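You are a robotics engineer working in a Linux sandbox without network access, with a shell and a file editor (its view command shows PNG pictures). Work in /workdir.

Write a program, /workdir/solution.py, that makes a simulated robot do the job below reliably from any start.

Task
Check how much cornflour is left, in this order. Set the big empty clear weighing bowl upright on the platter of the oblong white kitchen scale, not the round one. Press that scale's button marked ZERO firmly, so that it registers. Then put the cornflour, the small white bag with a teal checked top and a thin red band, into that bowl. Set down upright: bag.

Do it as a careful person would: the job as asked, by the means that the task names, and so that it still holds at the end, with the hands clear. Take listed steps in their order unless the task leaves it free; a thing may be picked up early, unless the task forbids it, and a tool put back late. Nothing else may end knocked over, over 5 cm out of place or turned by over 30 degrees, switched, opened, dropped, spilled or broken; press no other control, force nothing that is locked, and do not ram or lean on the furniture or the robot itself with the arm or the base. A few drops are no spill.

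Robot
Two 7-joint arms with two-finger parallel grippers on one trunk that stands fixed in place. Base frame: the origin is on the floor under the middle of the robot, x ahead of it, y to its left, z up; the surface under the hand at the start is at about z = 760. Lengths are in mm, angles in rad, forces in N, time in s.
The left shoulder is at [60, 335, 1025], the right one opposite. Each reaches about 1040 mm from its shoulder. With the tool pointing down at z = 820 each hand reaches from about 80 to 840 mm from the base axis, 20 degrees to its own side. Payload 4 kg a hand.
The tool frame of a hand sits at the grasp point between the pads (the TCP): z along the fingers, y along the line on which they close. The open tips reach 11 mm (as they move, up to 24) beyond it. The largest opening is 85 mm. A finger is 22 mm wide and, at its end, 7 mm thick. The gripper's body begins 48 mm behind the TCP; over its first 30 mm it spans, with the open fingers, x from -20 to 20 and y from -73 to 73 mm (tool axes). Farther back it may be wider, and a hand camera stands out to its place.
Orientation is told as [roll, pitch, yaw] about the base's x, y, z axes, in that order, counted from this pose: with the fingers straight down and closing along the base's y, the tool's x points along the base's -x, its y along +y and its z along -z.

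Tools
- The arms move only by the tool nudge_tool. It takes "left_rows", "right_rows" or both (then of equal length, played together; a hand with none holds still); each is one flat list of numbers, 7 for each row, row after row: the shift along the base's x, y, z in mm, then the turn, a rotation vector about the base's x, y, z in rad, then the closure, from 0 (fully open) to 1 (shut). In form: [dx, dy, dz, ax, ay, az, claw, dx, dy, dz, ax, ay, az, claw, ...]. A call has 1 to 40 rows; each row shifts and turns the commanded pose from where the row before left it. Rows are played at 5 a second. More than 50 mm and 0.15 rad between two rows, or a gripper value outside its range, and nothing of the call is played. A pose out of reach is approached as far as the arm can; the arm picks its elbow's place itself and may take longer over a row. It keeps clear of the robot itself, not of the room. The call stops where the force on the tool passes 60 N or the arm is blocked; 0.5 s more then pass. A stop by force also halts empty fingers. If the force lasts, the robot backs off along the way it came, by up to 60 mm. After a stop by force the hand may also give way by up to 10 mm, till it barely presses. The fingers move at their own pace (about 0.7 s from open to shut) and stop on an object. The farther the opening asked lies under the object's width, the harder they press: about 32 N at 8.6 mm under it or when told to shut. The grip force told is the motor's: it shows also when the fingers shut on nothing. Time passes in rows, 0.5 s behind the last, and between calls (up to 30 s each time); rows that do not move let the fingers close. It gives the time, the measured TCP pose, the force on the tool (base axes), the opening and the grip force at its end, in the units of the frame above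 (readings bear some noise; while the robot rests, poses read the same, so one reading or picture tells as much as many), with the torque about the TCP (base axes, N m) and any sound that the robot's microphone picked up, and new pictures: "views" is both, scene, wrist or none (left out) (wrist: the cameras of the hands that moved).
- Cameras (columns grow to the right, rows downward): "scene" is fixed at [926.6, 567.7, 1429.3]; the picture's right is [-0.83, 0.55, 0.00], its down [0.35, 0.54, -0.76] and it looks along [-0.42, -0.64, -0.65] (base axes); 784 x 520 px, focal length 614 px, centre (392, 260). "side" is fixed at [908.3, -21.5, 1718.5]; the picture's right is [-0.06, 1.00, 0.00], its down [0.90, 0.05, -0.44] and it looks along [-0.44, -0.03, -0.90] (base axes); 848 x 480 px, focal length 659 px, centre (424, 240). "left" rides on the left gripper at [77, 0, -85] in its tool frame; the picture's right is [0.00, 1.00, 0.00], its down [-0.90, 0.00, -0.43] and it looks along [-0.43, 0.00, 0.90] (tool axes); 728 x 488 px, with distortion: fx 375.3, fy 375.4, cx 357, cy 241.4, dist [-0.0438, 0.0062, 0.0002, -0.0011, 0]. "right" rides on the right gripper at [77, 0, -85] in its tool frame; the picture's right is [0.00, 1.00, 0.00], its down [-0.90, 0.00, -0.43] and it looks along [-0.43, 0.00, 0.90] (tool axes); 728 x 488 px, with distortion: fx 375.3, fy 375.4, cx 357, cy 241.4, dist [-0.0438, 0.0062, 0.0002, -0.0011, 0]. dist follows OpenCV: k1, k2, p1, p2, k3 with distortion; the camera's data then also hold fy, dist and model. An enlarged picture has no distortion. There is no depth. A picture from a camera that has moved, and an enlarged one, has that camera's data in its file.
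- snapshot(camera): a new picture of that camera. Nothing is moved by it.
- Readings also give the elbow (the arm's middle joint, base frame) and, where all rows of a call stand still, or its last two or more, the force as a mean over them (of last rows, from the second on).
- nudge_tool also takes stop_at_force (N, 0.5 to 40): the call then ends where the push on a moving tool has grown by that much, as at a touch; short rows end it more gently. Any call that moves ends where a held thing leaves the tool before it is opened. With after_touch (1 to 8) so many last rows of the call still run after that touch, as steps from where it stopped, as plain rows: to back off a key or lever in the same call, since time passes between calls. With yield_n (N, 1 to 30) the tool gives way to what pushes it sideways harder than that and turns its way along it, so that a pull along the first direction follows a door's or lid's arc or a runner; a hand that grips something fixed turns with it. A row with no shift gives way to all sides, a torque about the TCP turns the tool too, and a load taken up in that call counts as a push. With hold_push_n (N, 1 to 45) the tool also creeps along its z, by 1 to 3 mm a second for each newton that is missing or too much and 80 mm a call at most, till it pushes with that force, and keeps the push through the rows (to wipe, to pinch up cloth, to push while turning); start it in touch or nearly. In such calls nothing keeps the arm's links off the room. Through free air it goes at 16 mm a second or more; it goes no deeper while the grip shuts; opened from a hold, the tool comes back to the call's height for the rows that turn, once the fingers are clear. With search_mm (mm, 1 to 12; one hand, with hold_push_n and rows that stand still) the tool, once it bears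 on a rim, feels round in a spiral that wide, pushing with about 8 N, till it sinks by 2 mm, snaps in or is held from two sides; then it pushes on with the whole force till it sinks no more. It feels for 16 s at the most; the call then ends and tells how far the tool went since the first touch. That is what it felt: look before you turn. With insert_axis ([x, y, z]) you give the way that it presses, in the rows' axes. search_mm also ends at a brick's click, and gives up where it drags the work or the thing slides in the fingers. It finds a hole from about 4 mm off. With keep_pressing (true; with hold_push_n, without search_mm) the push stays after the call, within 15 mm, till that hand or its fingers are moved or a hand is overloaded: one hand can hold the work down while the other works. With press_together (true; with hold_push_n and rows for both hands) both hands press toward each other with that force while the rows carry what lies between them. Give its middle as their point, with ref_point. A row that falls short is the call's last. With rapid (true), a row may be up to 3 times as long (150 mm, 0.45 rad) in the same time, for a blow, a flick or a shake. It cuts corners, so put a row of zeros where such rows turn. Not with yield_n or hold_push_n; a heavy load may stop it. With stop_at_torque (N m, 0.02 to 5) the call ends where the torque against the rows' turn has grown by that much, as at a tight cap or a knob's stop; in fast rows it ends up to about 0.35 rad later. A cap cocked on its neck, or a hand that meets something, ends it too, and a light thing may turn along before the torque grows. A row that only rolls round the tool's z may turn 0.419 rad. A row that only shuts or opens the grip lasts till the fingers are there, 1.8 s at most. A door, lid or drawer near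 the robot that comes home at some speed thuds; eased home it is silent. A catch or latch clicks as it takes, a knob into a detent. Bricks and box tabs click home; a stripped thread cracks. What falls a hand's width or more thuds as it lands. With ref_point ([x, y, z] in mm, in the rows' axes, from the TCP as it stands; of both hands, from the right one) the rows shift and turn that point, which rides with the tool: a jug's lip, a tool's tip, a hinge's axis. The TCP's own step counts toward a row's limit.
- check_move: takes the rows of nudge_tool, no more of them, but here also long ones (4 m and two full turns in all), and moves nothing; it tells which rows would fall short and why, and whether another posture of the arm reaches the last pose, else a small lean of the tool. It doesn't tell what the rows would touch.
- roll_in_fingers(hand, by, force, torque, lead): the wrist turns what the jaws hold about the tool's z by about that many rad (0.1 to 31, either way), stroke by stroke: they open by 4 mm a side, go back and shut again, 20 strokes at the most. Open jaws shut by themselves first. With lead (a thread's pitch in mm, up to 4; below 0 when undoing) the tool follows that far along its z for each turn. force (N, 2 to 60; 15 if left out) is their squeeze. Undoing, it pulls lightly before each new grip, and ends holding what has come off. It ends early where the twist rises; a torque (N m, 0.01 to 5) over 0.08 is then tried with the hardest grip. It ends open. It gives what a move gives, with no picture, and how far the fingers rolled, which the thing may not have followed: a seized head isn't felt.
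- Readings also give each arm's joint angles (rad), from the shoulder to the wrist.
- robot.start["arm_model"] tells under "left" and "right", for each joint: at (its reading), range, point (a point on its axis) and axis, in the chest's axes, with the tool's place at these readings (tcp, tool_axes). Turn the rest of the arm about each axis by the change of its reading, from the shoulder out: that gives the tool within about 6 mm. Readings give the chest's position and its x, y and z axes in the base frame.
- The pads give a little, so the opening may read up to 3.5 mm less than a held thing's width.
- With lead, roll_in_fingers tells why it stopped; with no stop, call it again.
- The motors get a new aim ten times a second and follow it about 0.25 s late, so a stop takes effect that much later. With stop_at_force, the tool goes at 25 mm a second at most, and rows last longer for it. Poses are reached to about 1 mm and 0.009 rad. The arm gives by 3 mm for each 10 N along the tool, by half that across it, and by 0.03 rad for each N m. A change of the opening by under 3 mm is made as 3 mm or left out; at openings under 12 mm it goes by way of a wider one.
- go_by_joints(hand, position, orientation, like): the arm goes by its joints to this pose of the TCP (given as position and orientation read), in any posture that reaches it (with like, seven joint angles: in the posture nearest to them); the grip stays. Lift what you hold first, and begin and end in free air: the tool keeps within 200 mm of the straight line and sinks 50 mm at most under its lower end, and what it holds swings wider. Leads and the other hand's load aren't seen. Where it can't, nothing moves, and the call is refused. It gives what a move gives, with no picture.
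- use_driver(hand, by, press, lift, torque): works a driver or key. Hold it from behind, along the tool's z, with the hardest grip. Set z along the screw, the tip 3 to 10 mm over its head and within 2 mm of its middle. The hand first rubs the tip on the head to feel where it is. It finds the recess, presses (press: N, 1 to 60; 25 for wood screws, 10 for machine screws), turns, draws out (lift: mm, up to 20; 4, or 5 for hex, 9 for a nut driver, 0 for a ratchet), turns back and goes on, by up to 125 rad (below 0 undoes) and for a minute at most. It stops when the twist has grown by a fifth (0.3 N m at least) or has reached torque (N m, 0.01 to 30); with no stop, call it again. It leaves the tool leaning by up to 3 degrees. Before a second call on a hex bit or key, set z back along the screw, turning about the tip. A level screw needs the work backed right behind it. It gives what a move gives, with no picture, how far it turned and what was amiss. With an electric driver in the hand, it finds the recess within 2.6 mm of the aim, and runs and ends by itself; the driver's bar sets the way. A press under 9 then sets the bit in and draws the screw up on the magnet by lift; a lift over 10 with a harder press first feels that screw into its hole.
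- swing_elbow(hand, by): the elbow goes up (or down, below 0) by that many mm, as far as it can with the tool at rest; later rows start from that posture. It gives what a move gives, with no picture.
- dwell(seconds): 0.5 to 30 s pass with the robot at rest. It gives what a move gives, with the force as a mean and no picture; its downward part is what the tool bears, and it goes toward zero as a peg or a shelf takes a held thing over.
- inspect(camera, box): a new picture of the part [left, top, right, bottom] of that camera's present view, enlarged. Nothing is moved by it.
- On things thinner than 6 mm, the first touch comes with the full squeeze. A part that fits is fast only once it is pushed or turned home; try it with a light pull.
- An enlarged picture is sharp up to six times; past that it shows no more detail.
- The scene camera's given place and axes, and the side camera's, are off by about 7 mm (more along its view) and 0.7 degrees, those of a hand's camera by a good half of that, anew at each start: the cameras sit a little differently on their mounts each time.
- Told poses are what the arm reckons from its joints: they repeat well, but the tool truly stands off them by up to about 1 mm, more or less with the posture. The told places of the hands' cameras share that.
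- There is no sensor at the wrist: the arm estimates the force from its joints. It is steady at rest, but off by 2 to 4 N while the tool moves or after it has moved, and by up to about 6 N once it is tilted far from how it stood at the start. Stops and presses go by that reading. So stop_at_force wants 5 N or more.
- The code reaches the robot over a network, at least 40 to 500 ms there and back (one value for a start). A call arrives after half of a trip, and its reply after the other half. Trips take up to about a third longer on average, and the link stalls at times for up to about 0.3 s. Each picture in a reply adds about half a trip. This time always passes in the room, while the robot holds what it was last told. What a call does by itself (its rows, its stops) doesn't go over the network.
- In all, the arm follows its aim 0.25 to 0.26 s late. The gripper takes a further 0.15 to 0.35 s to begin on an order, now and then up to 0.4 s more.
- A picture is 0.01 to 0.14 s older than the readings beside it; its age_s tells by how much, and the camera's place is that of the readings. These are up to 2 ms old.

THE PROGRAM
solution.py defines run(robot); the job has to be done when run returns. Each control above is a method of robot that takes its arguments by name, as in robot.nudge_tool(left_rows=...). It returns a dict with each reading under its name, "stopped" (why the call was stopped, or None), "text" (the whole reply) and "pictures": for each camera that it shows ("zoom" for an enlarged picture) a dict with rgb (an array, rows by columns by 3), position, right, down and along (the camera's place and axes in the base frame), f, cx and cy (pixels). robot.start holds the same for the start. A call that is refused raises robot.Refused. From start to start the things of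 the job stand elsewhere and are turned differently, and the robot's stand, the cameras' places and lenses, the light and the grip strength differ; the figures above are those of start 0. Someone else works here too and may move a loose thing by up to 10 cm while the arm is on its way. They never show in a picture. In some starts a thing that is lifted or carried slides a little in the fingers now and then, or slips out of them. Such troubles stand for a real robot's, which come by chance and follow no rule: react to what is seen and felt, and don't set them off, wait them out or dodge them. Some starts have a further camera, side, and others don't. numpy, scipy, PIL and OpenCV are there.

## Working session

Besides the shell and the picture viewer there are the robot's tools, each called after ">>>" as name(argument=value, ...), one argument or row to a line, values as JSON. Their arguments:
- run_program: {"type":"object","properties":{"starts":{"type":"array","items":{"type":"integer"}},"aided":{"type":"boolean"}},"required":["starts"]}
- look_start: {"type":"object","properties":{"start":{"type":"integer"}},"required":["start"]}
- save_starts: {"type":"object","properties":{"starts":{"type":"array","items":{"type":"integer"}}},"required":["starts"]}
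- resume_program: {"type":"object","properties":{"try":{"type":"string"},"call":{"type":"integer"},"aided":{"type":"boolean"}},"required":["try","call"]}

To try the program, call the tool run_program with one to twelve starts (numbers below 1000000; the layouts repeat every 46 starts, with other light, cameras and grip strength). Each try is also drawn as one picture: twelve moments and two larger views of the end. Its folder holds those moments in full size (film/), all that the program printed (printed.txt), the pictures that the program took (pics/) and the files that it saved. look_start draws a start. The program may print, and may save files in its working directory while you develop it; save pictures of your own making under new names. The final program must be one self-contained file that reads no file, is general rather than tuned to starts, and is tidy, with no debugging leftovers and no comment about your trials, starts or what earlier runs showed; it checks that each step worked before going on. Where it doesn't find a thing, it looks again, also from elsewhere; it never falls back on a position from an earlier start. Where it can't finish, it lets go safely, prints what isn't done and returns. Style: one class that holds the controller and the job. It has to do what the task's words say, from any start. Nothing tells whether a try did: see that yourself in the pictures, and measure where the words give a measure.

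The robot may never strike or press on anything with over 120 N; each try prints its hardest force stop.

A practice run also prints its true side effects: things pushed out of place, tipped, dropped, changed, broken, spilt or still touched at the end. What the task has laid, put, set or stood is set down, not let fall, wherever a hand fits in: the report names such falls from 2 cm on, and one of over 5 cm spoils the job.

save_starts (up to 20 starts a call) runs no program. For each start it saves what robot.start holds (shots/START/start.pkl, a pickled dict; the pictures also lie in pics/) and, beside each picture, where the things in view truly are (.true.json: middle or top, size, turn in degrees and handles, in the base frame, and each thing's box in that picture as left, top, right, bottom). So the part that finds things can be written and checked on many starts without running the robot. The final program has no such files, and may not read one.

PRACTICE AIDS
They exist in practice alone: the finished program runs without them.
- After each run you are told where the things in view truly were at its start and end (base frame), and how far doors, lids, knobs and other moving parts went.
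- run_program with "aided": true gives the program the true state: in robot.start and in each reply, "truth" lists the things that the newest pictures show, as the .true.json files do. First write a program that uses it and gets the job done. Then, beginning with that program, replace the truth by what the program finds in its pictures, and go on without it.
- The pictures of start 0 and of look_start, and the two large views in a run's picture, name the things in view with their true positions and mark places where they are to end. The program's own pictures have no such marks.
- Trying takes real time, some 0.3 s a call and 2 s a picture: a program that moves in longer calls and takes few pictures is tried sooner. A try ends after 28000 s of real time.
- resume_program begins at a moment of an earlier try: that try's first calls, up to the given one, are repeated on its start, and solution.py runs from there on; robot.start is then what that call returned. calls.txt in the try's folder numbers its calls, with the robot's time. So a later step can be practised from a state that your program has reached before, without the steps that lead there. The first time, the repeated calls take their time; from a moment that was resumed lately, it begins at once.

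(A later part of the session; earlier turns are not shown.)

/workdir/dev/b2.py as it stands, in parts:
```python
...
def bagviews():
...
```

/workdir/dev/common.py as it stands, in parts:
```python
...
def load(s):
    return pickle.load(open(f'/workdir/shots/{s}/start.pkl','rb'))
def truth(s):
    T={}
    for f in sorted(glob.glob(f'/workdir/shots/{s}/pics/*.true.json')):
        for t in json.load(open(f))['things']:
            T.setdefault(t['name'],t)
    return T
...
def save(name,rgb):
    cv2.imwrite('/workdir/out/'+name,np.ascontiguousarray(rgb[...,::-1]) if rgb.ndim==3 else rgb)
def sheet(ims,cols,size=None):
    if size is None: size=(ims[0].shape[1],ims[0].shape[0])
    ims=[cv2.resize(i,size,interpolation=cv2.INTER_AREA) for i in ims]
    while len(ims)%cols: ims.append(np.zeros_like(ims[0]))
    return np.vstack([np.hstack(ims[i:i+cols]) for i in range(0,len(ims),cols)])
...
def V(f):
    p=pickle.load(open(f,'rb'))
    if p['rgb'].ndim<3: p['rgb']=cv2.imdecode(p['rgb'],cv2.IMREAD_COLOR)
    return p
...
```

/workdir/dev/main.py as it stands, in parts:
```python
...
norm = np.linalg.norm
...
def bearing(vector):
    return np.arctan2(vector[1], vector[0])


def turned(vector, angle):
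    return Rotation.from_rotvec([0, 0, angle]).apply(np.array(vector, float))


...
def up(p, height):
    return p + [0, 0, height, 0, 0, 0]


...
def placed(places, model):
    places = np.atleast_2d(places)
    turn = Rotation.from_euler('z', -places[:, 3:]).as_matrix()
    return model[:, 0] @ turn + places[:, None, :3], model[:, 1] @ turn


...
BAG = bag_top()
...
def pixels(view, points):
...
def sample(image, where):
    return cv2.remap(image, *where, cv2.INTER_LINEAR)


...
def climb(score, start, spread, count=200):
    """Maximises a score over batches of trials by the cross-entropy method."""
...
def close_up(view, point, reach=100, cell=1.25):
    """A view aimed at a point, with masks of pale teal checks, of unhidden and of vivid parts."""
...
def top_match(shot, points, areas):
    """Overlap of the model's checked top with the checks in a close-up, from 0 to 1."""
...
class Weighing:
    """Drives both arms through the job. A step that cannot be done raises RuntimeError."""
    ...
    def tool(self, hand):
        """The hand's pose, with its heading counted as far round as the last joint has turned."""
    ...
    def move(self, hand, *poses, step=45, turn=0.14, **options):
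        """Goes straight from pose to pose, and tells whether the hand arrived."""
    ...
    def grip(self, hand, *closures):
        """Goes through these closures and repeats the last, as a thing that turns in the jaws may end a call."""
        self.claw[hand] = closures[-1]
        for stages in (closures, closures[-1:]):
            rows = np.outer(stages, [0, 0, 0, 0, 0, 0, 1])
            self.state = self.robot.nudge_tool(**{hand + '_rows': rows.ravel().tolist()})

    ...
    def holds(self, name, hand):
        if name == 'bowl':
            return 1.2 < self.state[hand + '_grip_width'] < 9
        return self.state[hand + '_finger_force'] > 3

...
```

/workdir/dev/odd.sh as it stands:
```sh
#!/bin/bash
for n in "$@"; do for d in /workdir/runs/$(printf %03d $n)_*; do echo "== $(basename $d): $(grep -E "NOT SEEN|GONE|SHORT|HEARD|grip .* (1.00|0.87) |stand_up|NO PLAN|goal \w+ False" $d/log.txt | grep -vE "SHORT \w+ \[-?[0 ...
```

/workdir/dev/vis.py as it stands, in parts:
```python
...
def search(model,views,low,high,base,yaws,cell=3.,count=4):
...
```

```bash
cd /workdir; bash dev/odd.sh 34
```

```text
== 034_start150:  47 left 1.00 w 3.2 f 19.0; 59  left [2,0,4,0,0,0] touch; 93 left 0.87 w 16.4 f 13.7; 106  left [1,-1,7,0,0,0] touch;  bag left#18 (([672,214,804,72],0.80  bag scene#19 (([679,213,804,72],0.92  bowl left#20 (([677,219,800,58],0.61)) 
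== 034_start162:  36 left 1.00 w 3.1 f 25.6; 48  left [0,0,5,0,0,0] touch; 81 left 0.87 w 15.1 f 17.4;  bag left#18 (([672,222,804,253],0.80  bag scene#19 (([672,219,804,251],0.69  bowl left#20 (([669,210,800,56],0.57)) 
== 034_start164:  44 close_in GONE; 46 stands_at_goal bowl False; 59 right 1.00 w 3.2 f 36.9; 71  right [0,1,5,0,0,0] touch; 111 right 0.87 w 14.7 f 17.1; 126  right [0,1,5,0,0,0] touch;  bag right#21 (([731,-276,804,254],0.82  bag scene#22 (([731,-274,804,254],0.80  bowl right#23 (([725,-287,800,60],0.55)) 
== 034_start165:  46 left 1.00 w 3.1 f 25.6; 59  left [1,-1,4,0,0,1] touch; 110 left 0.87 w 13.9 f 12.1;  bag left#19 (([664,-289,804,345],0.83  bag scene#20 (([664,-292,804,346],0.89  bowl right#21 (([666,-288,800,15],0.50)) 
== 034_start169:  40 close_in GONE; 42 stands_at_goal bowl False; 51 right 1.00 w 3.5 f 30.6; 64  right [1,1,7,0,0,0] touch; 100 left 0.87 w 14.0 f 11.1;  bag left#22 (([661,-359,804,324],0.82  bag scene#23 (([661,-360,804,322],0.83  bowl right#24 (([666,-355,800,15],0.52)) 
== 034_start171:  44 sight NOT SEEN bowl; 44 close_in GONE; 47 stands_at_goal bowl False; 59 right 1.00 w 3.3 f 37.3; 73  right [0,0,5,0,0,0] touch; 116 left 0.87 w 13.2 f 13.3; 132  left [0,0,3,0,0,0] touch;  bag left#22 (([732,-293,804,155],0.81  bag scene#23 (([738,-290,804,161],0.90  bowl right#24 (([736,-291,800,15],0.56)) 
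== 034_start173:  43 left 1.00 w 3.7 f 30.3; 56  left [1,1,4,0,0,0] touch; 93 left 0.87 w 15.2 f 15.6; 109  left [1,1,7,0,0,0] touch;  bag left#18 (([680,216,804,249],0.68  bag scene#19 (([678,213,804,253],0.87  bowl left#20 (([673,212,800,59],0.60)) 
== 034_start175:  45 sight NOT SEEN bowl; 45 close_in GONE; 47 stands_at_goal bowl False; 59 right 1.00 w 3.5 f 39.4; 71  right [0,0,5,0,0,0] touch; 112 left 0.87 w 12.9 f 13.1;  bag left#22 (([666,-291,804,348],0.79  bag scene#23 (([663,-294,804,347],0.85  bowl right#24 (([664,-289,800,14],0.56)) 
== 034_start176:  49 right 1.00 w 3.6 f 34.1; 62  right [0,0,5,0,0,0] touch; 102 left 0.87 w 13.3 f 11.6;  bag left#18 (([655,-292,804,337],0.81  bag scene#19 (([656,-285,804,331],0.90  bowl right#20 (([664,-283,800,15],0.49)) 
== 034_start178:  33 close_in GONE; 35 stands_at_goal bowl False; 44 right 1.00 w 3.6 f 39.5; 55  right [-1,0,6,0,0,0] touch; 90 right 0.87 w 12.8 f 15.1;  bag right#21 (([726,-386,804,73],0.82  bag scene#22 (([724,-381,804,73],0.84  bowl right#23 (([720,-386,800,59],0.57)) 
== 034_start183:  39 sight NOT SEEN bowl; 39 close_in GONE; 41 stands_at_goal bowl False; 55 left 1.00 w 3.1 f 36.7; 68  left [1,0,14,0,0,0] touch; 70  left [0,0,13,0,0,0] touch; 122 left 0.87 w 13.6 f 15.4; 140  left [0,0,5,0,0,0] touch;  bag left#22 (([698,-321,804,146],0.78  bag scene#23 (([694,-320,804,147],0.80  bowl right#24 (([703,-323,800,19],0.54)) 
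== 034_start190:  45 left 1.00 w 3.1 f 24.3; 60  left [0,0,22,0,0,0] touch; 62  left [0,-1,22,0,0,0] touch; 116 left 0.87 w 14.7 f 13.3;  bag left#19 (([665,-302,804,161],0.82  bag scene#20 (([667,-300,804,165],0.90  bowl right#21 (([669,-298,800,16],0.52)) 
```

```bash
cd /workdir; cat runs/034_start190/log.txt | cut -c1-170; ls runs/034_start190 runs/034_start190/film | head -60
```

```text
     mount ([-2,0,5],0.73) 0.2s
     mount ([0,-2,0],0.80) 0.2s
   0 find scale
  16  begin right ([663,-278,1033,5,0,25],[663,-278,1033,5,0,25])
       scale right#4 (([666,-289,760,81],0.72)) 0.3s
     scale scene#0 (([665,-270,760,80],0.52)) 0.3s
     scale side#3 (([665,-289,760,81],0.56)) 0.3s
  16 find bag
      bag scene#0 (([715,274,760,125],0.91),([701,268,760,283],0.76)) 0.1s
      bag right#1 (([717,272,760,115],0.86),([724,257,760,28],0.86)) 0.1s
      bag left#2 (([710,264,760,122],0.88),([699,250,760,322],0.80)) 0.1s
      bag side#3 (([710,257,760,123],0.91),([705,253,760,304],0.83)) 0.1s
  26  begin left ([711,274,1033,-5,0,25],[711,274,1033,-5,0,25])
       bag left#5 (([709,259,760,121],0.91),([705,247,760,298],0.85)) 0.1s
  26 find bowl
  31  begin left ([564,161,1033,-19,0,25],[564,161,1033,-19,0,25])
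       bowl left#6 (([564,157,760,133],0.68)) 0.2s
  31 transfer bowl
  36  begin left ([503,100,810,-47,24,-15],[645,-208,965,-166,24,-15])
        bowl left#7 (([564,158,760,134],0.54)) 0.2s
        bowl left#8 (([564,158,760,134],0.50)) 0.2s
        bowl left#9 (([564,157,760,132],0.42)) 0.2s
  45  grip left 1.00 w 3.1 f 24.3
       scale left#10 (([667,-286,760,81],0.58)) 0.4s
  55  set_down bowl left [647,-205,850,-166,24,-15]
  60   move SHORT left [0,0,22,0,0,0] stopped in row 9 (left hand): the force on the tool changed 
  62   move SHORT left [0,-1,22,0,0,0] stopped in row 4 (left hand): the force on the tool changed 
  65   grip left 0.60 w 34.0 f 0.0
       bowl left#11 (([671,-294,800,15],0.44)) 0.2s
  67 transfer -> True
  67 stands_at_goal bowl True
  67 press_zero
  74  begin left ([634,-156,870,-75,0,30],[640,-180,814,-75,0,30])
       scale left#12 (([665,-284,760,81],0.67)) 0.4s
  80  move HEARD click F [-2.6, 2.3, 7.0] SHORT left [0,0,7,0,1,0] None
  82  move SHORT left [-1,0,-6,0,0,0] None
  82 find bowl
  92  begin right ([661,-285,1073,5,0,25],[661,-285,1073,5,0,25])
       bowl right#13 (([669,-299,800,16],0.62)) 0.2s
  92 stands_at_goal bowl True
  92 transfer bag
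 105  begin left ([702,266,839,-67,0,48],[660,-296,979,-36,0,48])
        bag left#14 (([707,261,760,124],0.88),([701,259,760,302],0.77)) 0.2s
        bag left#15 (([707,259,760,123],0.87),([707,260,760,123],0.86)) 0.2s
        bag left#16 (([707,258,760,124],0.83),([707,258,760,124],0.82)) 0.2s
 116  grip left 0.87 w 14.7 f 13.3
       bowl left#17 (([671,-297,800,17],0.19)) 0.1s
       bowl scene#18 (([670,-299,800,15],0.53)) 0.1s
 126  set_down bag left [661,-296,883,-36,0,48]
 135   grip left 0.10 w 76.9 f 0.1
       bag left#19 (([665,-302,804,161],0.82),([662,-307,804,342],0.67)) 0.1s
 137 transfer -> True
 137 stands_at_goal bag True
      bag scene#20 (([667,-300,804,165],0.90),([664,-317,804,310],0.79)) 0.2s
 143 bag_is_upright goal up True
 143 find bowl
 148  begin right ([662,-282,1073,-35,0,25],[662,-282,1073,-35,0,25])
       bowl right#21 (([669,-298,800,16],0.52)) 0.2s
 148 stands_at_goal bowl True
runs/034_start190:
calls.txt
film
film.png
log.txt
pics
printed.txt
solution.py
v000_scene.pkl
v001_right.pkl
v002_left.pkl
v003_side.pkl
v004_right.pkl
v005_left.pkl
v006_left.pkl
v007_left.pkl
v008_left.pkl
v009_left.pkl
v010_left.pkl
v011_left.pkl
v012_left.pkl
v013_right.pkl
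v014_left.pkl
v015_left.pkl
v016_left.pkl
v017_left.pkl
v018_scene.pkl
v019_left.pkl
v020_scene.pkl
v021_right.pkl

runs/034_start190/film:
00_0s.png
01_16s.png
02_28s.png
03_42s.png
04_53s.png
05_65s.png
06_87s.png
07_105s.png
08_118s.png
09_131s.png
10_143s.png
11_152s.png
```

View /workdir/runs/034_start190/film.png

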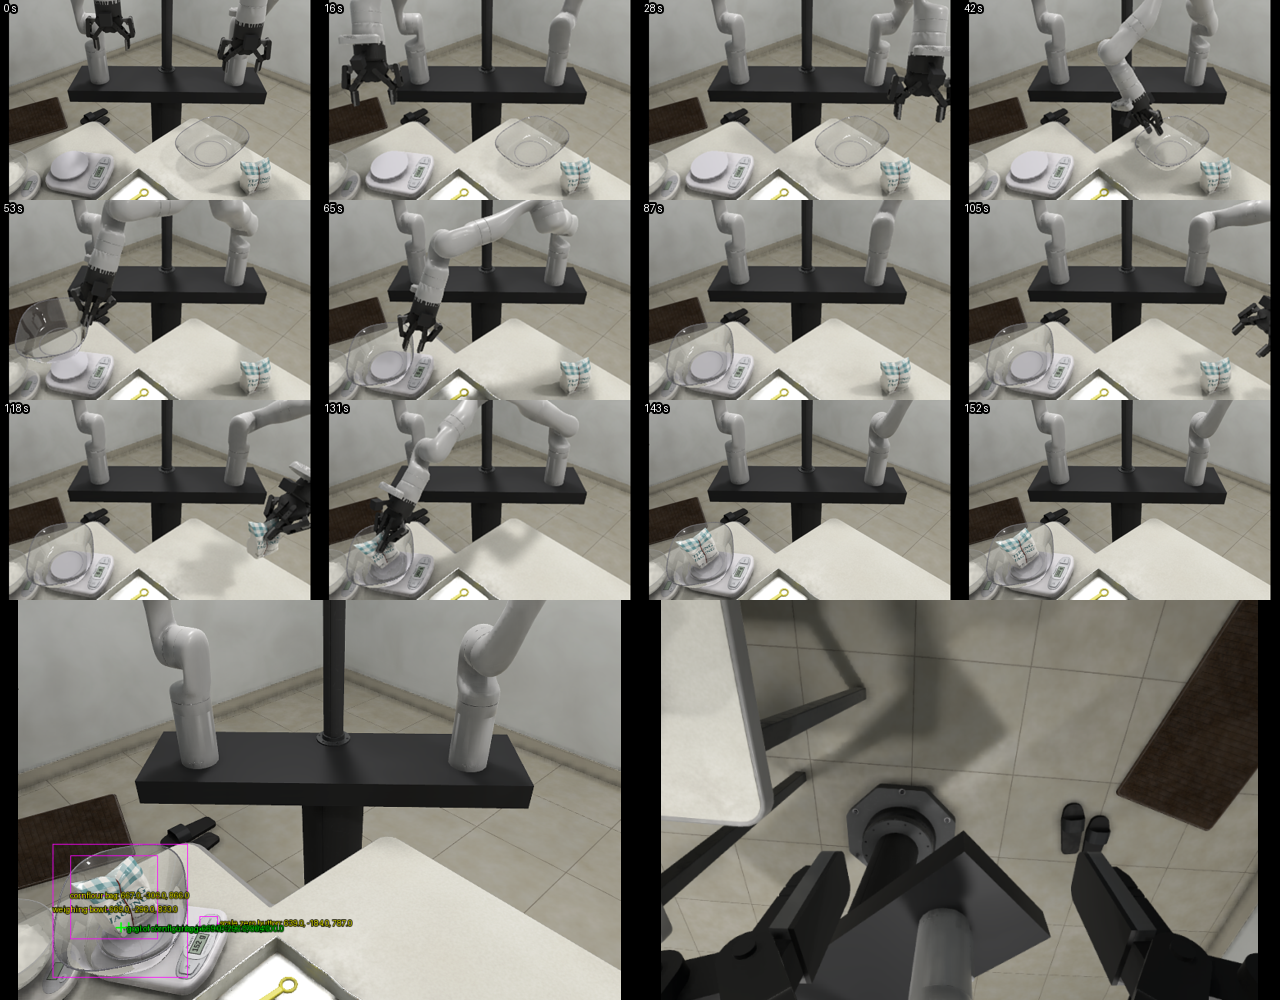

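```bash
cd /workdir; cat > dev/inject.py <<'EOF'


# ======== development only: the hand loses each thing once ========
_carry0=Weighing.carry
_lost=set()
def _carry(self,name,hand,path):
    if name in LOSE and name not in _lost and self.holds(name,hand):
        _lost.add(name)
        rnd=np.random.default_rng(int(abs(self.robot.start['left_position'][0])*10)+len(name))
        h=float(rnd.choice(LOSE[name]));c=self.claw[hand]
        print('LOSING',name,'at',h,file=_LOG);print('lost',name,'at',h)
        self.move(hand,up(self.tool(hand),h),step=20)
        self.grip(hand,0.8 if name=='bowl' else 0.5)
        self.move(hand,path[0],step=20)
        self.grip(hand,c)
    return _carry0(self,name,hand,path)
Weighing.carry=_carry
EOF
(cat dev/main.py dev/dbg.py dev/inject.py; echo "LOSE={'bowl':[15,30,45],'bag':[15,30,45]}") > solution.py
```

```text
(no output)
```

>>> run_program(
  starts=[0,1,2,3,4,5],
  aided=true,
)

```text
start 0: the program ran to its end; ended at 187 s after 116 calls; force stops 0; side effects: none; picture: runs/035_start0/film.png
truly, at the start (base frame, mm): weighing bowl middle [590.0, 69.0, 793.0], turned 134.0 degrees; scale platter top [700.0, -321.0, 800.0], turned -135.0 degrees; scale zero button middle [675.0, -220.0, 787.0], slid to -0.0 (shut 0.0, open 2.0); cornflour bag middle [712.0, 244.0, 822.0], turned -117.0 degrees; scale bowl top [590.0, 69.0, 764.0], turned 134.0 degrees; kitchen scale middle [707.0, -288.0, 780.0], turned 171.0 degrees; scale power button middle [761.0, -233.0, 787.0], slid to -0.0 (shut 0.0, open 2.0); round scale tare button middle [756.0, -410.0, 782.0], slid to -0.0 (shut 0.0, open 2.0); spatula middle [821.0, -146.0, 766.0], turned -48.0 degrees; round scale power button middle [782.0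, -410.0, 782.0], slid to -0.0 (shut 0.0, open 2.0)
truly, at the end (base frame, mm): weighing bowl middle [701.0, -321.0, 833.0], turned 15.0 degrees; scale platter top [700.0, -321.0, 800.0], turned -135.0 degrees; scale zero button middle [675.0, -220.0, 787.0], slid to -0.0 (shut 0.0, open 2.0); cornflour bag middle [706.0, -321.0, 866.0]; scale bowl top [701.0, -321.0, 804.0], turned 15.0 degrees
truly, parts that move: scale zero button slides from 0 (shut) to 2 (open) mm: -0 at the start, -0 to 1.5 on the way, -0 at the end; scale power button slides from 0 (shut) to 2 (open) mm: -0 at the start, -0 to -0 on the way, -0 at the end; round scale tare button slides from 0 (shut) to 2 (open) mm: -0 at the start, -0 to -0 on the way, -0 at the end; round scale power button slides from 0 (shut) to 2 (open) mm: -0 at the start, -0 to -0 on the way, -0 at the end
lost bowl at 30.0
lost bag at 30.0
Done: the cornflour stands in the bowl on the zeroed scale.

start 1: the program ran to its end; ended at 205 s after 110 calls; force stops 0; side effects: none; picture: runs/035_start1/film.png
truly, at the start (base frame, mm): weighing bowl middle [523.0, 116.0, 793.0], turned -49.0 degrees; scale platter top [700.0, -250.0, 800.0], turned -135.0 degrees; scale zero button middle [675.0, -149.0, 787.0], slid to -0.0 (shut 0.0, open 2.0); cornflour bag middle [892.0, 373.0, 822.0], turned -118.0 degrees; scale bowl top [523.0, 116.0, 764.0], turned -49.0 degrees; kitchen scale middle [707.0, -218.0, 780.0], turned 171.0 degrees; scale power button middle [761.0, -163.0, 787.0], slid to -0.0 (shut 0.0, open 2.0)
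truly, at the end (base frame, mm): weighing bowl middle [703.0, -251.0, 833.0], turned 15.0 degrees; scale platter top [700.0, -250.0, 800.0], turned -135.0 degrees; scale zero button middle [675.0, -149.0, 787.0], slid to -0.0 (shut 0.0, open 2.0); cornflour bag middle [702.0, -262.0, 866.0]; scale bowl top [703.0, -251.0, 804.0], turned 15.0 degrees
truly, parts that move: scale zero button slides from 0 (shut) to 2 (open) mm: -0 at the start, -0 to 1.5 on the way, -0 at the end; scale power button slides from 0 (shut) to 2 (open) mm: -0 at the start, -0 to -0 on the way, -0 at the end; round scale tare button slides from 0 (shut) to 2 (open) mm: -0 at the start, -0 to -0 on the way, -0 at the end; round scale power button slides from 0 (shut) to 2 (open) mm: -0 at the start, -0 to -0 on the way, -0 at the end
lost bowl at 30.0
lost bag at 15.0
Done: the cornflour stands in the bowl on the zeroed scale.

start 2: the program ran to its end; ended at 209 s after 124 calls; force stops 0; side effects: none; picture: runs/035_start2/film.png
truly, at the start (base frame, mm): weighing bowl middle [582.0, 100.0, 793.0], turned 157.0 degrees; scale platter top [665.0, -286.0, 800.0], turned -135.0 degrees; scale zero button middle [639.0, -184.0, 787.0], slid to -0.0 (shut 0.0, open 2.0); cornflour bag middle [723.0, 380.0, 822.0], turned 138.0 degrees; scale bowl top [582.0, 100.0, 764.0], turned 157.0 degrees; kitchen scale middle [672.0, -253.0, 780.0], turned 171.0 degrees; scale power button middle [726.0, -198.0, 787.0], slid to -0.0 (shut 0.0, open 2.0)
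truly, at the end (base frame, mm): weighing bowl middle [665.0, -287.0, 833.0], turned -165.0 degrees; scale platter top [665.0, -286.0, 800.0], turned -135.0 degrees; scale zero button middle [639.0, -184.0, 787.0], slid to -0.0 (shut 0.0, open 2.0); cornflour bag middle [668.0, -294.0, 866.0]; scale bowl top [665.0, -287.0, 804.0], turned -165.0 degrees
truly, parts that move: scale zero button slides from 0 (shut) to 2 (open) mm: -0 at the start, -0 to 1.5 on the way, -0 at the end; scale power button slides from 0 (shut) to 2 (open) mm: -0 at the start, -0 to -0 on the way, -0 at the end; round scale tare button slides from 0 (shut) to 2 (open) mm: -0 at the start, -0 to -0 on the way, -0 at the end; round scale power button slides from 0 (shut) to 2 (open) mm: -0 at the start, -0 to -0 on the way, -0 at the end
lost bowl at 30.0
lost bag at 15.0
Done: the cornflour stands in the bowl on the zeroed scale.

start 3: the program ran to its end; ended at 226 s after 137 calls; force stops 0; side effects: none; picture: runs/035_start3/film.png
truly, at the start (base frame, mm): weighing bowl middle [511.0, 18.0, 793.0], turned 85.0 degrees; scale platter top [700.0, -321.0, 800.0], turned -135.0 degrees; scale zero button middle [675.0, -220.0, 787.0], slid to -0.0 (shut 0.0, open 2.0); cornflour bag middle [876.0, 286.0, 822.0], turned 115.0 degrees; scale bowl top [511.0, 18.0, 764.0], turned 85.0 degrees
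truly, at the end (base frame, mm): weighing bowl middle [704.0, -325.0, 833.0], turned 17.0 degrees; scale platter top [700.0, -321.0, 800.0], turned -135.0 degrees; scale zero button middle [675.0, -220.0, 787.0], slid to -0.0 (shut 0.0, open 2.0); cornflour bag middle [704.0, -330.0, 866.0]; scale bowl top [704.0, -325.0, 804.0], turned 17.0 degrees
truly, parts that move: scale zero button slides from 0 (shut) to 2 (open) mm: -0 at the start, -0 to 1.5 on the way, -0 at the end; scale power button slides from 0 (shut) to 2 (open) mm: -0 at the start, -0 to -0 on the way, -0 at the end; round scale tare button slides from 0 (shut) to 2 (open) mm: -0 at the start, -0 to -0 on the way, -0 at the end; round scale power button slides from 0 (shut) to 2 (open) mm: -0 at the start, -0 to -0 on the way, -0 at the end
lost bowl at 45.0
lost bag at 15.0
Done: the cornflour stands in the bowl on the zeroed scale.

start 4: the program ran to its end; ended at 198 s after 116 calls; force stops 0; side effects: none; picture: runs/035_start4/film.png
truly, at the start (base frame, mm): weighing bowl middle [599.0, 84.0, 793.0], turned 91.0 degrees; scale platter top [665.0, -356.0, 800.0], turned -135.0 degrees; scale zero button middle [639.0, -255.0, 787.0], slid to -0.0 (shut 0.0, open 2.0); cornflour bag middle [851.0, 321.0, 822.0], turned -40.0 degrees; scale bowl top [599.0, 84.0, 764.0], turned 91.0 degrees; kitchen scale middle [672.0, -324.0, 780.0], turned 171.0 degrees; scale power button middle [726.0, -269.0, 787.0], slid to -0.0 (shut 0.0, open 2.0); spatula middle [786.0, -181.0, 766.0], turned -48.0 degrees; round scale tare button middle [720.0, -445.0, 782.0], slid to -0.0 (shut 0.0, open 2.0); round scale power button middle [746.0, -445.0, 782.0], slid to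 -0.0 (shut 0.0, open 2.0); dough piece middle [857.0, -185.0, 771.0]; dough piece middle [863.0, -150.0, 773.0]
truly, at the end (base frame, mm): weighing bowl middle [667.0, -361.0, 833.0], turned 16.0 degrees; scale platter top [665.0, -356.0, 800.0], turned -135.0 degrees; scale zero button middle [639.0, -255.0, 787.0], slid to -0.0 (shut 0.0, open 2.0); cornflour bag middle [675.0, -350.0, 866.0]; scale bowl top [667.0, -361.0, 804.0], turned 16.0 degrees
truly, parts that move: scale zero button slides from 0 (shut) to 2 (open) mm: -0 at the start, -0 to 1.5 on the way, -0 at the end; scale power button slides from 0 (shut) to 2 (open) mm: -0 at the start, -0 to -0 on the way, -0 at the end; round scale tare button slides from 0 (shut) to 2 (open) mm: -0 at the start, -0 to -0 on the way, -0 at the end; round scale power button slides from 0 (shut) to 2 (open) mm: -0 at the start, -0 to -0 on the way, -0 at the end
lost bowl at 30.0
lost bag at 45.0
Done: the cornflour stands in the bowl on the zeroed scale.

start 5: the program ran to its end; ended at 193 s after 118 calls; force stops 0; side effects: none; picture: runs/035_start5/film.png
truly, at the start (base frame, mm): weighing bowl middle [589.0, 110.0, 793.0], turned 20.0 degrees; scale platter top [700.0, -250.0, 800.0], turned -135.0 degrees; scale zero button middle [675.0, -149.0, 787.0], slid to -0.0 (shut 0.0, open 2.0); cornflour bag middle [809.0, 417.0, 822.0], turned -73.0 degrees; scale bowl top [589.0, 110.0, 764.0], turned 20.0 degrees; kitchen scale middle [707.0, -218.0, 780.0], turned 171.0 degrees
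truly, at the end (base frame, mm): weighing bowl middle [701.0, -250.0, 833.0], turned 14.0 degrees; scale platter top [700.0, -250.0, 800.0], turned -135.0 degrees; scale zero button middle [675.0, -149.0, 787.0], slid to -0.0 (shut 0.0, open 2.0); cornflour bag middle [694.0, -262.0, 866.0]; scale bowl top [701.0, -250.0, 804.0], turned 14.0 degrees
truly, parts that move: scale zero button slides from 0 (shut) to 2 (open) mm: -0 at the start, -0 to 1.5 on the way, -0 at the end; scale power button slides from 0 (shut) to 2 (open) mm: -0 at the start, -0 to -0 on the way, -0 at the end; round scale tare button slides from 0 (shut) to 2 (open) mm: -0 at the start, -0 to -0 on the way, -0 at the end; round scale power button slides from 0 (shut) to 2 (open) mm: -0 at the start, -0 to -0 on the way, -0 at the end
lost bowl at 15.0
lost bag at 45.0
Done: the cornflour stands in the bowl on the zeroed scale.
```

```bash
cd /workdir; for s in 0 3 4; do echo == $s; grep -E "LOSING|transfer|grip|find|SHORT|HEARD|GONE|NOT SEEN" runs/035_start$s/log.txt | cut -c1-120 | sed -E 's/ +/ /g' | tr '\n' ';'; echo; done
```

```text
== 0
 0 find scale; 16 find bag; 24 find bowl; 28 transfer bowl; 41 sight NOT SEEN bowl; 41 close_in GONE; 42 transfer -> True; 42 transfer bowl; 52 grip right 1.00 w 3.2 f 28.2;LOSING bowl at 30.0; 54 grip right 0.80 w 16.8 f 0.1; 58 grip right 1.00 w 0.0 f 25.9; 60 grip right 0.60 w 33.6 f 0.0; 62 transfer -> False; 62 find bowl; 68 transfer bowl; 80 grip right 1.00 w 3.2 f 27.6; 92 move SHORT right [1,-1,7,0,0,0] stopped in row 12 (right hand): the force on the tool change; 95 grip right 0.60 w 34.0 f 0.1; 96 transfer -> True; 107 move HEARD click F [-5.4, -0.6, 9.9] SHORT right [0,0,6,0,0,0] None; 110 move SHORT right [1,0,-7,0,0,0] None; 110 find bowl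; 114 transfer bag; 126 grip right 0.87 w 15.2 f 14.0;LOSING bag at 30.0; 130 grip right 0.50 w 42.4 f 0.0; 134 grip right 0.87 w 11.2 f 0.0; 137 grip right 0.10 w 76.4 f 0.1; 139 transfer -> False; 139 find bag; 141 transfer bag; 153 grip right 0.87 w 14.8 f 13.0; 172 grip right 0.10 w 76.8 f 0.1; 174 transfer -> True; 178 find bowl;
== 3
 0 find scale; 16 find bag; 26 find bowl; 30 transfer bowl; 48 grip right 1.00 w 3.6 f 26.2;LOSING bowl at 45.0; 52 grip right 0.80 w 16.8 f 0.0; 55 grip right 1.00 w 0.0 f 24.7; 58 grip right 0.60 w 34.4 f 0.0; 60 transfer -> False; 60 find bowl; 64 transfer bowl; 76 grip right 1.00 w 3.2 f 25.9; 87 move SHORT right [1,-1,10,0,0,0] stopped in row 12 (right hand): the force on the tool change; 90 grip right 0.60 w 34.0 f 0.1; 92 transfer -> True; 103 move HEARD click F [-4.1, -0.8, 14.1] SHORT right [0,0,6,0,0,0] None; 105 move SHORT right [0,-1,-6,0,0,0] None; 105 find bowl; 108 transfer bag; 126 grip left 0.87 w 14.8 f 13.7;LOSING bag at 15.0; 129 grip left 0.50 w 42.4 f 0.2; 133 grip left 0.87 w 11.6 f 0.2; 137 grip left 0.10 w 76.8 f 0.1; 139 transfer -> False; 139 find bag; 142 sight NOT SEEN bag; 151 sight NOT SEEN bag; 165 sight NOT SEEN bag; 177 transfer bag; 192 grip left 0.87 w 14.4 f 15.7; 207 move SHORT left [-1,0,4,0,0,0] stopped in row 11 (left hand): the force on the tool changed; 212 grip left 0.10 w 76.8 f 0.1; 214 transfer -> True; 219 find bowl;
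== 4
 0 find scale; 16 find bag; 26 find bowl; 30 transfer bowl; 42 close_in GONE; 44 transfer -> True; 44 transfer bowl; 50 sight NOT SEEN bowl; 53 grip right 1.00 w 3.5 f 28.3;LOSING bowl at 30.0; 56 grip right 0.80 w 16.6 f 0.6; 60 grip right 1.00 w 0.0 f 25.4; 63 grip right 0.60 w 33.9 f 0.1; 64 transfer -> False; 64 find bowl; 69 transfer bowl; 79 sight NOT SEEN bowl; 82 grip right 1.00 w 3.2 f 27.9; 93 move SHORT right [0,1,7,0,0,0] stopped in row 11 (right hand): the force on the tool change; 96 grip right 0.60 w 33.9 f 0.1; 97 transfer -> True; 108 move HEARD click F [-2.8, 0.9, 11.4] SHORT right [0,0,6,0,0,0] None; 110 find bowl; 113 transfer bag; 133 grip left 0.87 w 13.1 f 11.9;LOSING bag at 45.0; 137 grip left 0.50 w 41.9 f 0.0; 141 grip left 0.87 w 11.2 f 0.1; 146 grip left 0.10 w 77.1 f 0.0; 147 transfer -> False; 147 find bag; 151 transfer bag; 165 grip left 0.87 w 13.1 f 13.3; 184 grip left 0.10 w 76.8 f 0.1; 185 transfer -> True; 191 find bowl;
```

```bash
cd /workdir; sed -n '/LOSING bag/,/^ 19[0-9]/p' runs/035_start3/log.txt | cut -c1-170; cat dev/common.py | head -80
```

```text
LOSING bag at 15.0
 129  grip left 0.50 w 42.4 f 0.2
 133  grip left 0.87 w 11.6 f 0.2
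 137  grip left 0.10 w 76.8 f 0.1
 139 transfer -> False
 139 find bag
 142  begin left ([745,291,991,-4,0,60],[745,291,991,-4,0,60])
       bag left#21 (([863,263,760,127],0.62),([853,251,760,317],0.51)) 0.1s
 142  sight NOT SEEN bag
      bag scene#22 (([869,267,760,132],0.78),([864,259,760,313],0.72)) 0.2s
      bag side#23 (([869,267,760,132],0.66),([872,252,760,338],0.54)) 0.2s
 151  begin left ([804,221,1018,35,0,45],[804,221,1018,35,0,45])
       bag left#24 (([877,257,760,126],0.49),([874,244,760,326],0.44)) 0.1s
 151  sight NOT SEEN bag
 154  begin left ([497,251,1093,-11,0,25],[497,251,1093,-11,0,25])
      bag left#25 () 0.1s
 162  begin right ([697,-250,1093,8,0,25],[697,-250,1093,8,0,25])
      bag right#26 (([985,-481,760,330],0.64),([965,-435,760,126],0.55)) 0.2s
 165  begin right ([906,-469,1018,-9,0,45],[906,-469,1018,-9,0,45])
       bag right#27 (([966,-486,760,297],0.62),([963,-445,760,119],0.45)) 0.3s
 165  sight NOT SEEN bag
 174  begin left ([700,305,1075,-3,0,45],[700,305,1075,-3,0,45])
      bag left#28 (([866,261,760,132],0.65),([857,253,760,322],0.58)) 0.1s
 174   reaches no left
 174   reaches no left
 174   reaches no left
 174   reaches no left
 177  begin left ([758,186,991,35,0,60],[758,186,991,35,0,60])
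       bag left#29 (([870,265,760,133],0.78),([867,249,760,343],0.63)) 0.1s
 177 stands_at_goal bag False
 177 transfer bag
 184  begin left ([862,271,839,-45,0,48],[698,-319,979,-48,0,48])
        bag left#30 (([865,260,760,132],0.70),([881,222,760,312],0.66)) 0.2s
        bag left#31 (([865,261,760,132],0.66),([865,260,760,131],0.66)) 0.2s
        bag left#32 (([880,217,760,303],0.72),([867,259,760,131],0.70)) 0.3s
 192  grip left 0.87 w 14.4 f 15.7
import pickle, json, glob, os, numpy as np, cv2
def load(s):
    return pickle.load(open(f'/workdir/shots/{s}/start.pkl','rb'))
def truth(s):
    T={}
    for f in sorted(glob.glob(f'/workdir/shots/{s}/pics/*.true.json')):
        for t in json.load(open(f))['things']:
            T.setdefault(t['name'],t)
    return T
def starts():
    return sorted(int(x) for x in os.listdir('/workdir/shots'))
def save(name,rgb):
    cv2.imwrite('/workdir/out/'+name,np.ascontiguousarray(rgb[...,::-1]) if rgb.ndim==3 else rgb)
def sheet(ims,cols,size=None):
    if size is None: size=(ims[0].shape[1],ims[0].shape[0])
    ims=[cv2.resize(i,size,interpolation=cv2.INTER_AREA) for i in ims]
    while len(ims)%cols: ims.append(np.zeros_like(ims[0]))
    return np.vstack([np.hstack(ims[i:i+cols]) for i in range(0,len(ims),cols)])
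def proj(p,X):
    X=np.asarray(X,float);d=X-p['position'];z=d@p['along'];x=d@p['right']/z;y=d@p['down']/z
    if p.get('dist') is not None:
        k1,k2,p1,p2,k3=p['dist'];r2=x*x+y*y;k=1+k1*r2+k2*r2*r2
        x,y=x*k+2*p1*x*y+p2*(r2+2*x*x),y*k+p1*(r2+2*y*y)+2*p2*x*y
    return np.stack([p['cx']+p['f']*x,p['cy']+p.get('fy',p['f'])*y],-1)
def rect(p,o,eu,ev,ur,vr,res,off=0.5):
    U,V=np.meshgrid(np.arange(ur[0],ur[1],res*np.sign(ur[1]-ur[0])),np.arange(vr[0],vr[1],res*np.sign(vr[1]-vr[0])))
    X=np.array(o)+U[...,None]*np.array(eu)+V[...,None]*np.array(ev)
    uv=(proj(p,X)-off).astype(np.float32)
    return cv2.remap(p['rgb'],uv[...,0],uv[...,1],cv2.INTER_CUBIC)
def grid(im,ur,vr,res,st=20):
    im=im.copy()
    for u in range(int(np.ceil(min(ur)/st))*st,int(max(ur)),st):
        x=int(abs(u-ur[0])/res);im[::3,min(x,im.shape[1]-1)]=(255,0,0);cv2.putText(im,str(u),(x+2,12),0,.4,(200,0,0),1)
    for v in range(int(np.ceil(min(vr)/st))*st,int(max(vr)),st):
        y=int(abs(v-vr[0])/res);im[min(y,im.shape[0]-1),::3]=(255,0,0);cv2.putText(im,str(v),(2,y-2),0,.4,(200,0,0),1)
    return im
def PK(run,n): return pickle.load(open(glob.glob(f'/workdir/runs/{run:03d}_*/{n}.pkl')[0],'rb'))
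def V(f):
    p=pickle.load(open(f,'rb'))
    if p['rgb'].ndim<3: p['rgb']=cv2.imdecode(p['rgb'],cv2.IMREAD_COLOR)
    return p
def VS(run,pat): return [V(f) for f in sorted(glob.glob(f'/workdir/runs/{run}/v*{pat}.pkl'))]
```

```bash
cd /workdir/dev; cat > z1.py <<'EOF'
from common import *
import importlib.util,sys
sys.path.insert(0,'.');import main as M
ims=[]
for n in (17,18,21,22,23,24,28,29,30,31,32):
    f=glob.glob(f'/workdir/runs/035_start3/v{n:03d}_*.pkl')[0];v=V(f)
    pt=np.array([868,263,830.]) if n>20 else np.array([876,286,830.])
    ray=pt-v['position'];al=ray/np.linalg.norm(ray);r=np.cross(v['down'],al);r/=np.linalg.norm(r);d=np.cross(al,r)
    m=np.arange(-110,110,0.7)
    rgb=M.sample(v['rgb'],M.pixels(v,pt+m[:,None]*r+m[:,None,None]*d)).copy()
    cv2.putText(rgb,os.path.basename(f)[:-4],(4,14),0,.5,(255,0,0),1);ims.append(rgb)
save('z1.png',sheet(ims,4))
EOF
python z1.py
```

```text
(no output)
```

View /workdir/out/z1.png

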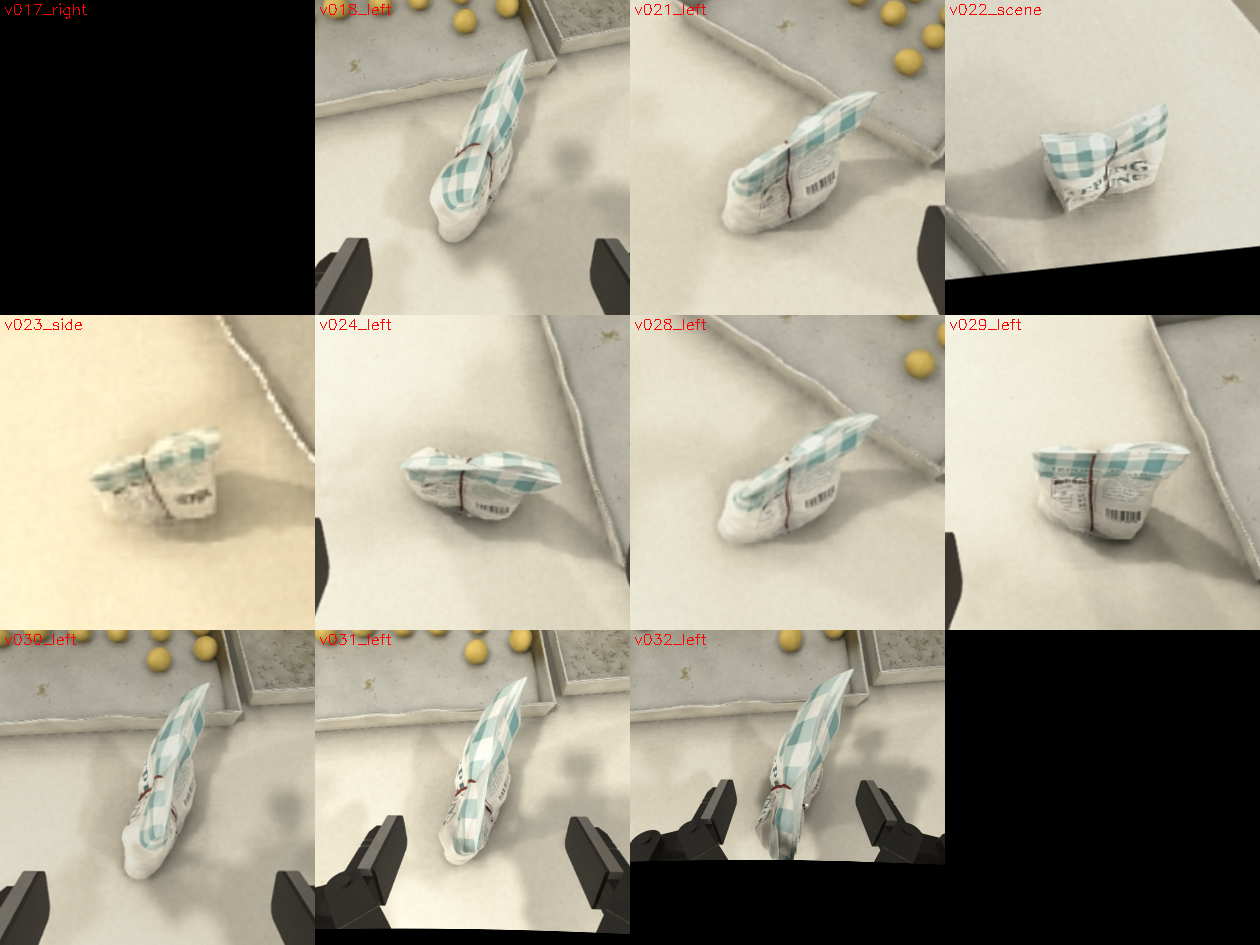

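```bash
cd /workdir/dev; cat > z2.py <<'EOF'
from common import *
import sys
sys.path.insert(0,'.');import main as M
from scipy.spatial.transform import Rotation as R
def fit(run,ns,start):
    vs=[V(glob.glob(f'/workdir/runs/{run}/v{n:03d}_*.pkl')[0]) for n in ns]
    shots=[M.close_up(v,np.r_[start[:2],start[2]+90]) for v in vs]
    def each(P):
        Rm=R.from_euler('ZXY',P[:,3:6]).as_matrix()
        pts=np.einsum('nij,kj->nki',Rm,M.BAG[:,0])+P[:,None,:3];ar=np.einsum('nij,kj->nki',Rm,M.BAG[:,1])
        return np.array([M.top_match(s,pts,ar) for s in shots])
    for sp in ([5,5,0,.1,0,0],[8,8,3,.1,.2,.1]):
        b=np.array(start,float)
        for k in range(3): b,m=M.climb(lambda P:each(P).mean(0),b,sp,300)
        print(run,np.round(b[:3]),np.round(np.degrees(b[3:])),round(m,2),np.round(each(b[None])[:,0],2))
fit('035_start3',[21,22,23,24,28,29,30,31],[868,263,760,np.radians(130),0,0])
fit('035_start3',[0,3,5,18,19],[876,286,760,np.radians(115),0,0])
EOF
python z2.py; grep -nE "bag (left|right|scene|side)#" ../runs/035_start3/log.txt | head -9 | cut -c1-120
```

```text
035_start3 [867. 265. 760.] [130.   0.   0.] 0.64 [0.62 0.74 0.64 0.4  0.63 0.74 0.71 0.64]
035_start3 [860. 241. 760.] [123.  13.   9.] 0.65 [0.64 0.74 0.67 0.44 0.65 0.74 0.71 0.64]
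035_start3 [875. 285. 760.] [113.   0.   0.] 0.83 [0.84 0.76 0.87 0.84 0.83]
035_start3 [861. 284. 766.] [112.  10.  -3.] 0.84 [0.86 0.8  0.87 0.82 0.83]
9:      bag scene#0 (([873,292,760,118],0.91),([867,288,760,294],0.86)) 0.2s
10:      bag right#1 () 0.1s
11:      bag left#2 (([869,284,760,104],0.91),([866,275,760,337],0.87)) 0.2s
12:      bag side#3 (([880,284,760,110],0.80),([872,280,760,290],0.66)) 0.3s
14:       bag left#5 (([876,284,760,113],0.87),([870,274,760,300],0.84)) 0.2s
57:        bag left#18 (([874,283,760,114],0.85),([868,281,760,296],0.78)) 0.1s
58:        bag left#19 (([875,283,760,115],0.83),([869,276,760,295],0.73)) 0.2s
59:        bag left#20 (([874,280,760,116],0.83),([876,273,760,114],0.83)) 0.2s
68:       bag left#21 (([863,263,760,127],0.62),([853,251,760,317],0.51)) 0.1s
```

```bash
cd /workdir/dev; nproc; cat u3.py | head -50; cat > z3.py <<'EOF'
from common import *
import sys,re
sys.path.insert(0,'.');import main as M
from multiprocessing import Pool
def job(d):
    out=[]
    s=int(d.split('start')[-1])
    if not os.path.exists(d+'/log.txt'):return out
    T=truth(s%46).get('cornflour bag')
    if T is None:return out
    mid=T.get('middle') or T.get('center');yaw=np.radians(T.get('turn',T.get('turned',0)))
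    for line in open(d+'/log.txt'):
        if re.search(r'grip \w+ 0.[789]\d',line) and 'LOSING' not in line and float(line.split()[3])>0.81:break
        m=re.search(r' bag (\w+)#(\d+) \(\(\[(-?\d+),(-?\d+),760,(-?\d+)\],([\d.]+)',line)
        if not m:continue
        f=f'{d}/v{int(m[2]):03d}_{m[1]}.pkl'
        if not os.path.exists(f):continue
        v=V(f);pt=np.r_[mid[:2],850.]
        u,w=M.pixels(v,pt);H,W=v['rgb'].shape[:2]
        mar=70*v['f']/np.linalg.norm(pt-v['position'])
        if not(mar<u<W-mar and mar<w<H-mar):continue
        shot=M.close_up(v,pt)
        if shot['checks'].sum()<200:continue
        sp=6 if m[1] in('left','right') else 12
        b,sc=M.climb(lambda P:M.top_match(shot,*M.placed(P,M.BAG)),[*mid[:2],760,yaw],[sp,sp,0,.03],100)
        r=M.turned(v['position']-pt,-yaw)
        out.append(dict(f=f,cam=m[1],s=s,true=np.r_[mid[:2],760,yaw],fit=b,sc=sc,az=np.degrees(M.bearing(r)),el=np.degrees(np.arctan2(r[2],np.hypot(*r[:2]))),d=np.linalg.norm(r),shot=shot))
    return out
if __name__=='__main__':
    print(truth(3)['cornflour bag'])
    ds=sorted(glob.glob('/workdir/runs/0*_start*'))
    with Pool(4) as p:D=sum(p.map(job,ds),[])
    pickle.dump(D,open('/workdir/out/bagviews.pkl','wb'));print(len(D))
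EOF
timeout 550 python z3.py
```

```text
2
import sys,re,importlib; sys.path.insert(0,'/workdir/dev')
from common import *
from multiprocessing import Pool
import main as A, main_v2 as B
def items():
    out=[]
    for d in sorted(glob.glob('/workdir/runs/0*_start*')):
        s=int(d.split('start')[1])
        if s<100 or not os.path.exists(d+'/log.txt'): continue
        t=truth(s%46)['cornflour bag']; pl=np.r_[t['centre'][:2],760,np.radians(t['yaw'])]
        after=False;seen=set()
        for l in open(d+'/log.txt'):
            if re.search(r'grip \w+ 0.87',l): after=True
            m=re.search(r' bag (\w+)#(\d+) \(\(\[(-?\d+),(-?\d+),(\d+),(-?\d+)\]',l)
            if m and m[2] not in seen:
                seen.add(m[2])
                f='%s/v%03d_%s.pkl'%(d,int(m[2]),m[1])
                p=np.array([float(m[i]) for i in (3,4,5,6)]);p[3]=np.radians(p[3])
                if after: out.append((f,p,'bowl'))
                else: out.append((f,pl,'table'))
    return out
def work(it):
    f,pl,k=it; v=V(f); r=[]
    for M in (B,A):
        fits=[x for x in M.fit_bag(v,pl,45) if M.gap(x[0],pl)<30 and abs(M.wrap(x[0][3]-pl[3]))<1]
        p,m=max(fits,key=lambda x:x[1],default=(pl*np.nan,0))
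        r+=[m,M.gap(p,pl),np.degrees(abs(M.wrap(p[3]-pl[3])))]
    return r
if __name__=='__main__':
    cv2.setNumThreads(1)
    I=items()
    with Pool(8) as P:R=np.array(P.map(work,I))
    for k in('table','bowl'):
      for wr in (True,False):
        m=np.array([i[2]==k and (('left' in i[0][-10:] or 'right' in i[0][-10:])==wr) for i in I])&((R[:,0]>0)|(R[:,3]>0))
        print(k,'wrist' if wr else 'fixed',m.sum(),'old',np.round(np.percentile(R[m,0],[0,5,25,50]),2),'new',np.round(np.percentile(R[m,3],[0,5,25,50]),2),'err',np.round(np.nanpercentile(R[m,1],[50,95]),1),np.round(np.nanpercentile(R[m,4],[50,95]),1))
    for i,r in zip(I,R):
        if abs(r[0]-r[3])>0.04 or 0<r[3]<0.65: print(i[0][14:],i[2],np.round(r,2))
{'name': 'cornflour bag', 'centre': [876.0, 286.0, 822.0], 'size': [100.0, 55.0, 124.0], 'yaw': 115.0, 'tilt': 0, 'foot_top_z': [760.0, 884.0], 'box': [448, 417, 521, 499]}multiprocessing.pool.RemoteTraceback: 
"""
Traceback (most recent call last):
  File "/workdir/dev/z3.py", line 18, in job
    v=V(f);pt=np.r_[mid[:2],850.]
                    ~~~^^^^
TypeError: 'NoneType' object is not subscriptable
"""

The above exception was the direct cause of the following exception:

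Traceback (most recent call last):
  File "/workdir/dev/z3.py", line 32, in <module>
    with Pool(4) as p:D=sum(p.map(job,ds),[])
                            ~~~~~^^^^^^^^
TypeError: 'NoneType' object is not subscriptable
```

```bash
cd /workdir/dev; sed -i "s/mid=T.get('middle') or T.get('center');yaw=np.radians(T.get('turn',T.get('turned',0)))/mid=T['centre'];yaw=np.radians(T['yaw'])/; s/    print(truth(3).*/    cv2.setNumThreads(1)/; s/Pool(4)/Pool(2)/" z3.py; timeout 550 python z3.py; cat > z4.py <<'EOF'
from common import *
import sys
sys.path.insert(0,'.');import main as M
D=pickle.load(open('/workdir/out/bagviews.pkl','rb'))
im=np.full((900,900,3),255,np.uint8)
for d in D:
    r=(90-d['el'])*6;x=int(450+r*np.cos(np.radians(d['az'])));y=int(450-r*np.sin(np.radians(d['az'])))
    c=cv2.applyColorMap(np.uint8([[np.clip((0.95-d['sc'])/0.4,0,1)*255]]),cv2.COLORMAP_JET)[0,0][::-1].tolist()
    cv2.circle(im,(x,y),6,c,-1 if d['cam'] in('left','right') else 2)
for e in(15,30,45,60):cv2.circle(im,(450,450),e*6,(128,128,128),1)
save('z4.png',im)
print(np.round(np.percentile([d['sc'] for d in D],[0,1,5,25,50]),2))
for d in sorted(D,key=lambda d:d['sc'])[:12]:print(d['f'][14:],round(d['sc'],2),round(d['az']),round(d['el']),round(d['d']))
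EOF
python z4.py
```

```text
456
[0.22 0.72 0.83 0.87 0.89]
023_start142/v001_right.pkl 0.22 -96 26 764
035_start2/v002_left.pkl 0.6 73 35 525
023_start143/v014_left.pkl 0.71 -170 58 219
014_start26/v003_side.pkl 0.72 -74 70 1065
015_start26/v003_side.pkl 0.72 -74 70 1065
016_start26/v003_side.pkl 0.72 -74 70 1065
018_start128/v002_left.pkl 0.73 -44 34 575
023_start140/v002_left.pkl 0.75 70 36 528
018_start132/v000_scene.pkl 0.76 -139 47 1213
018_start127/v013_left.pkl 0.77 171 67 198
018_start136/v014_left.pkl 0.78 173 57 139
033_start163/v016_left.pkl 0.79 167 71 127
```

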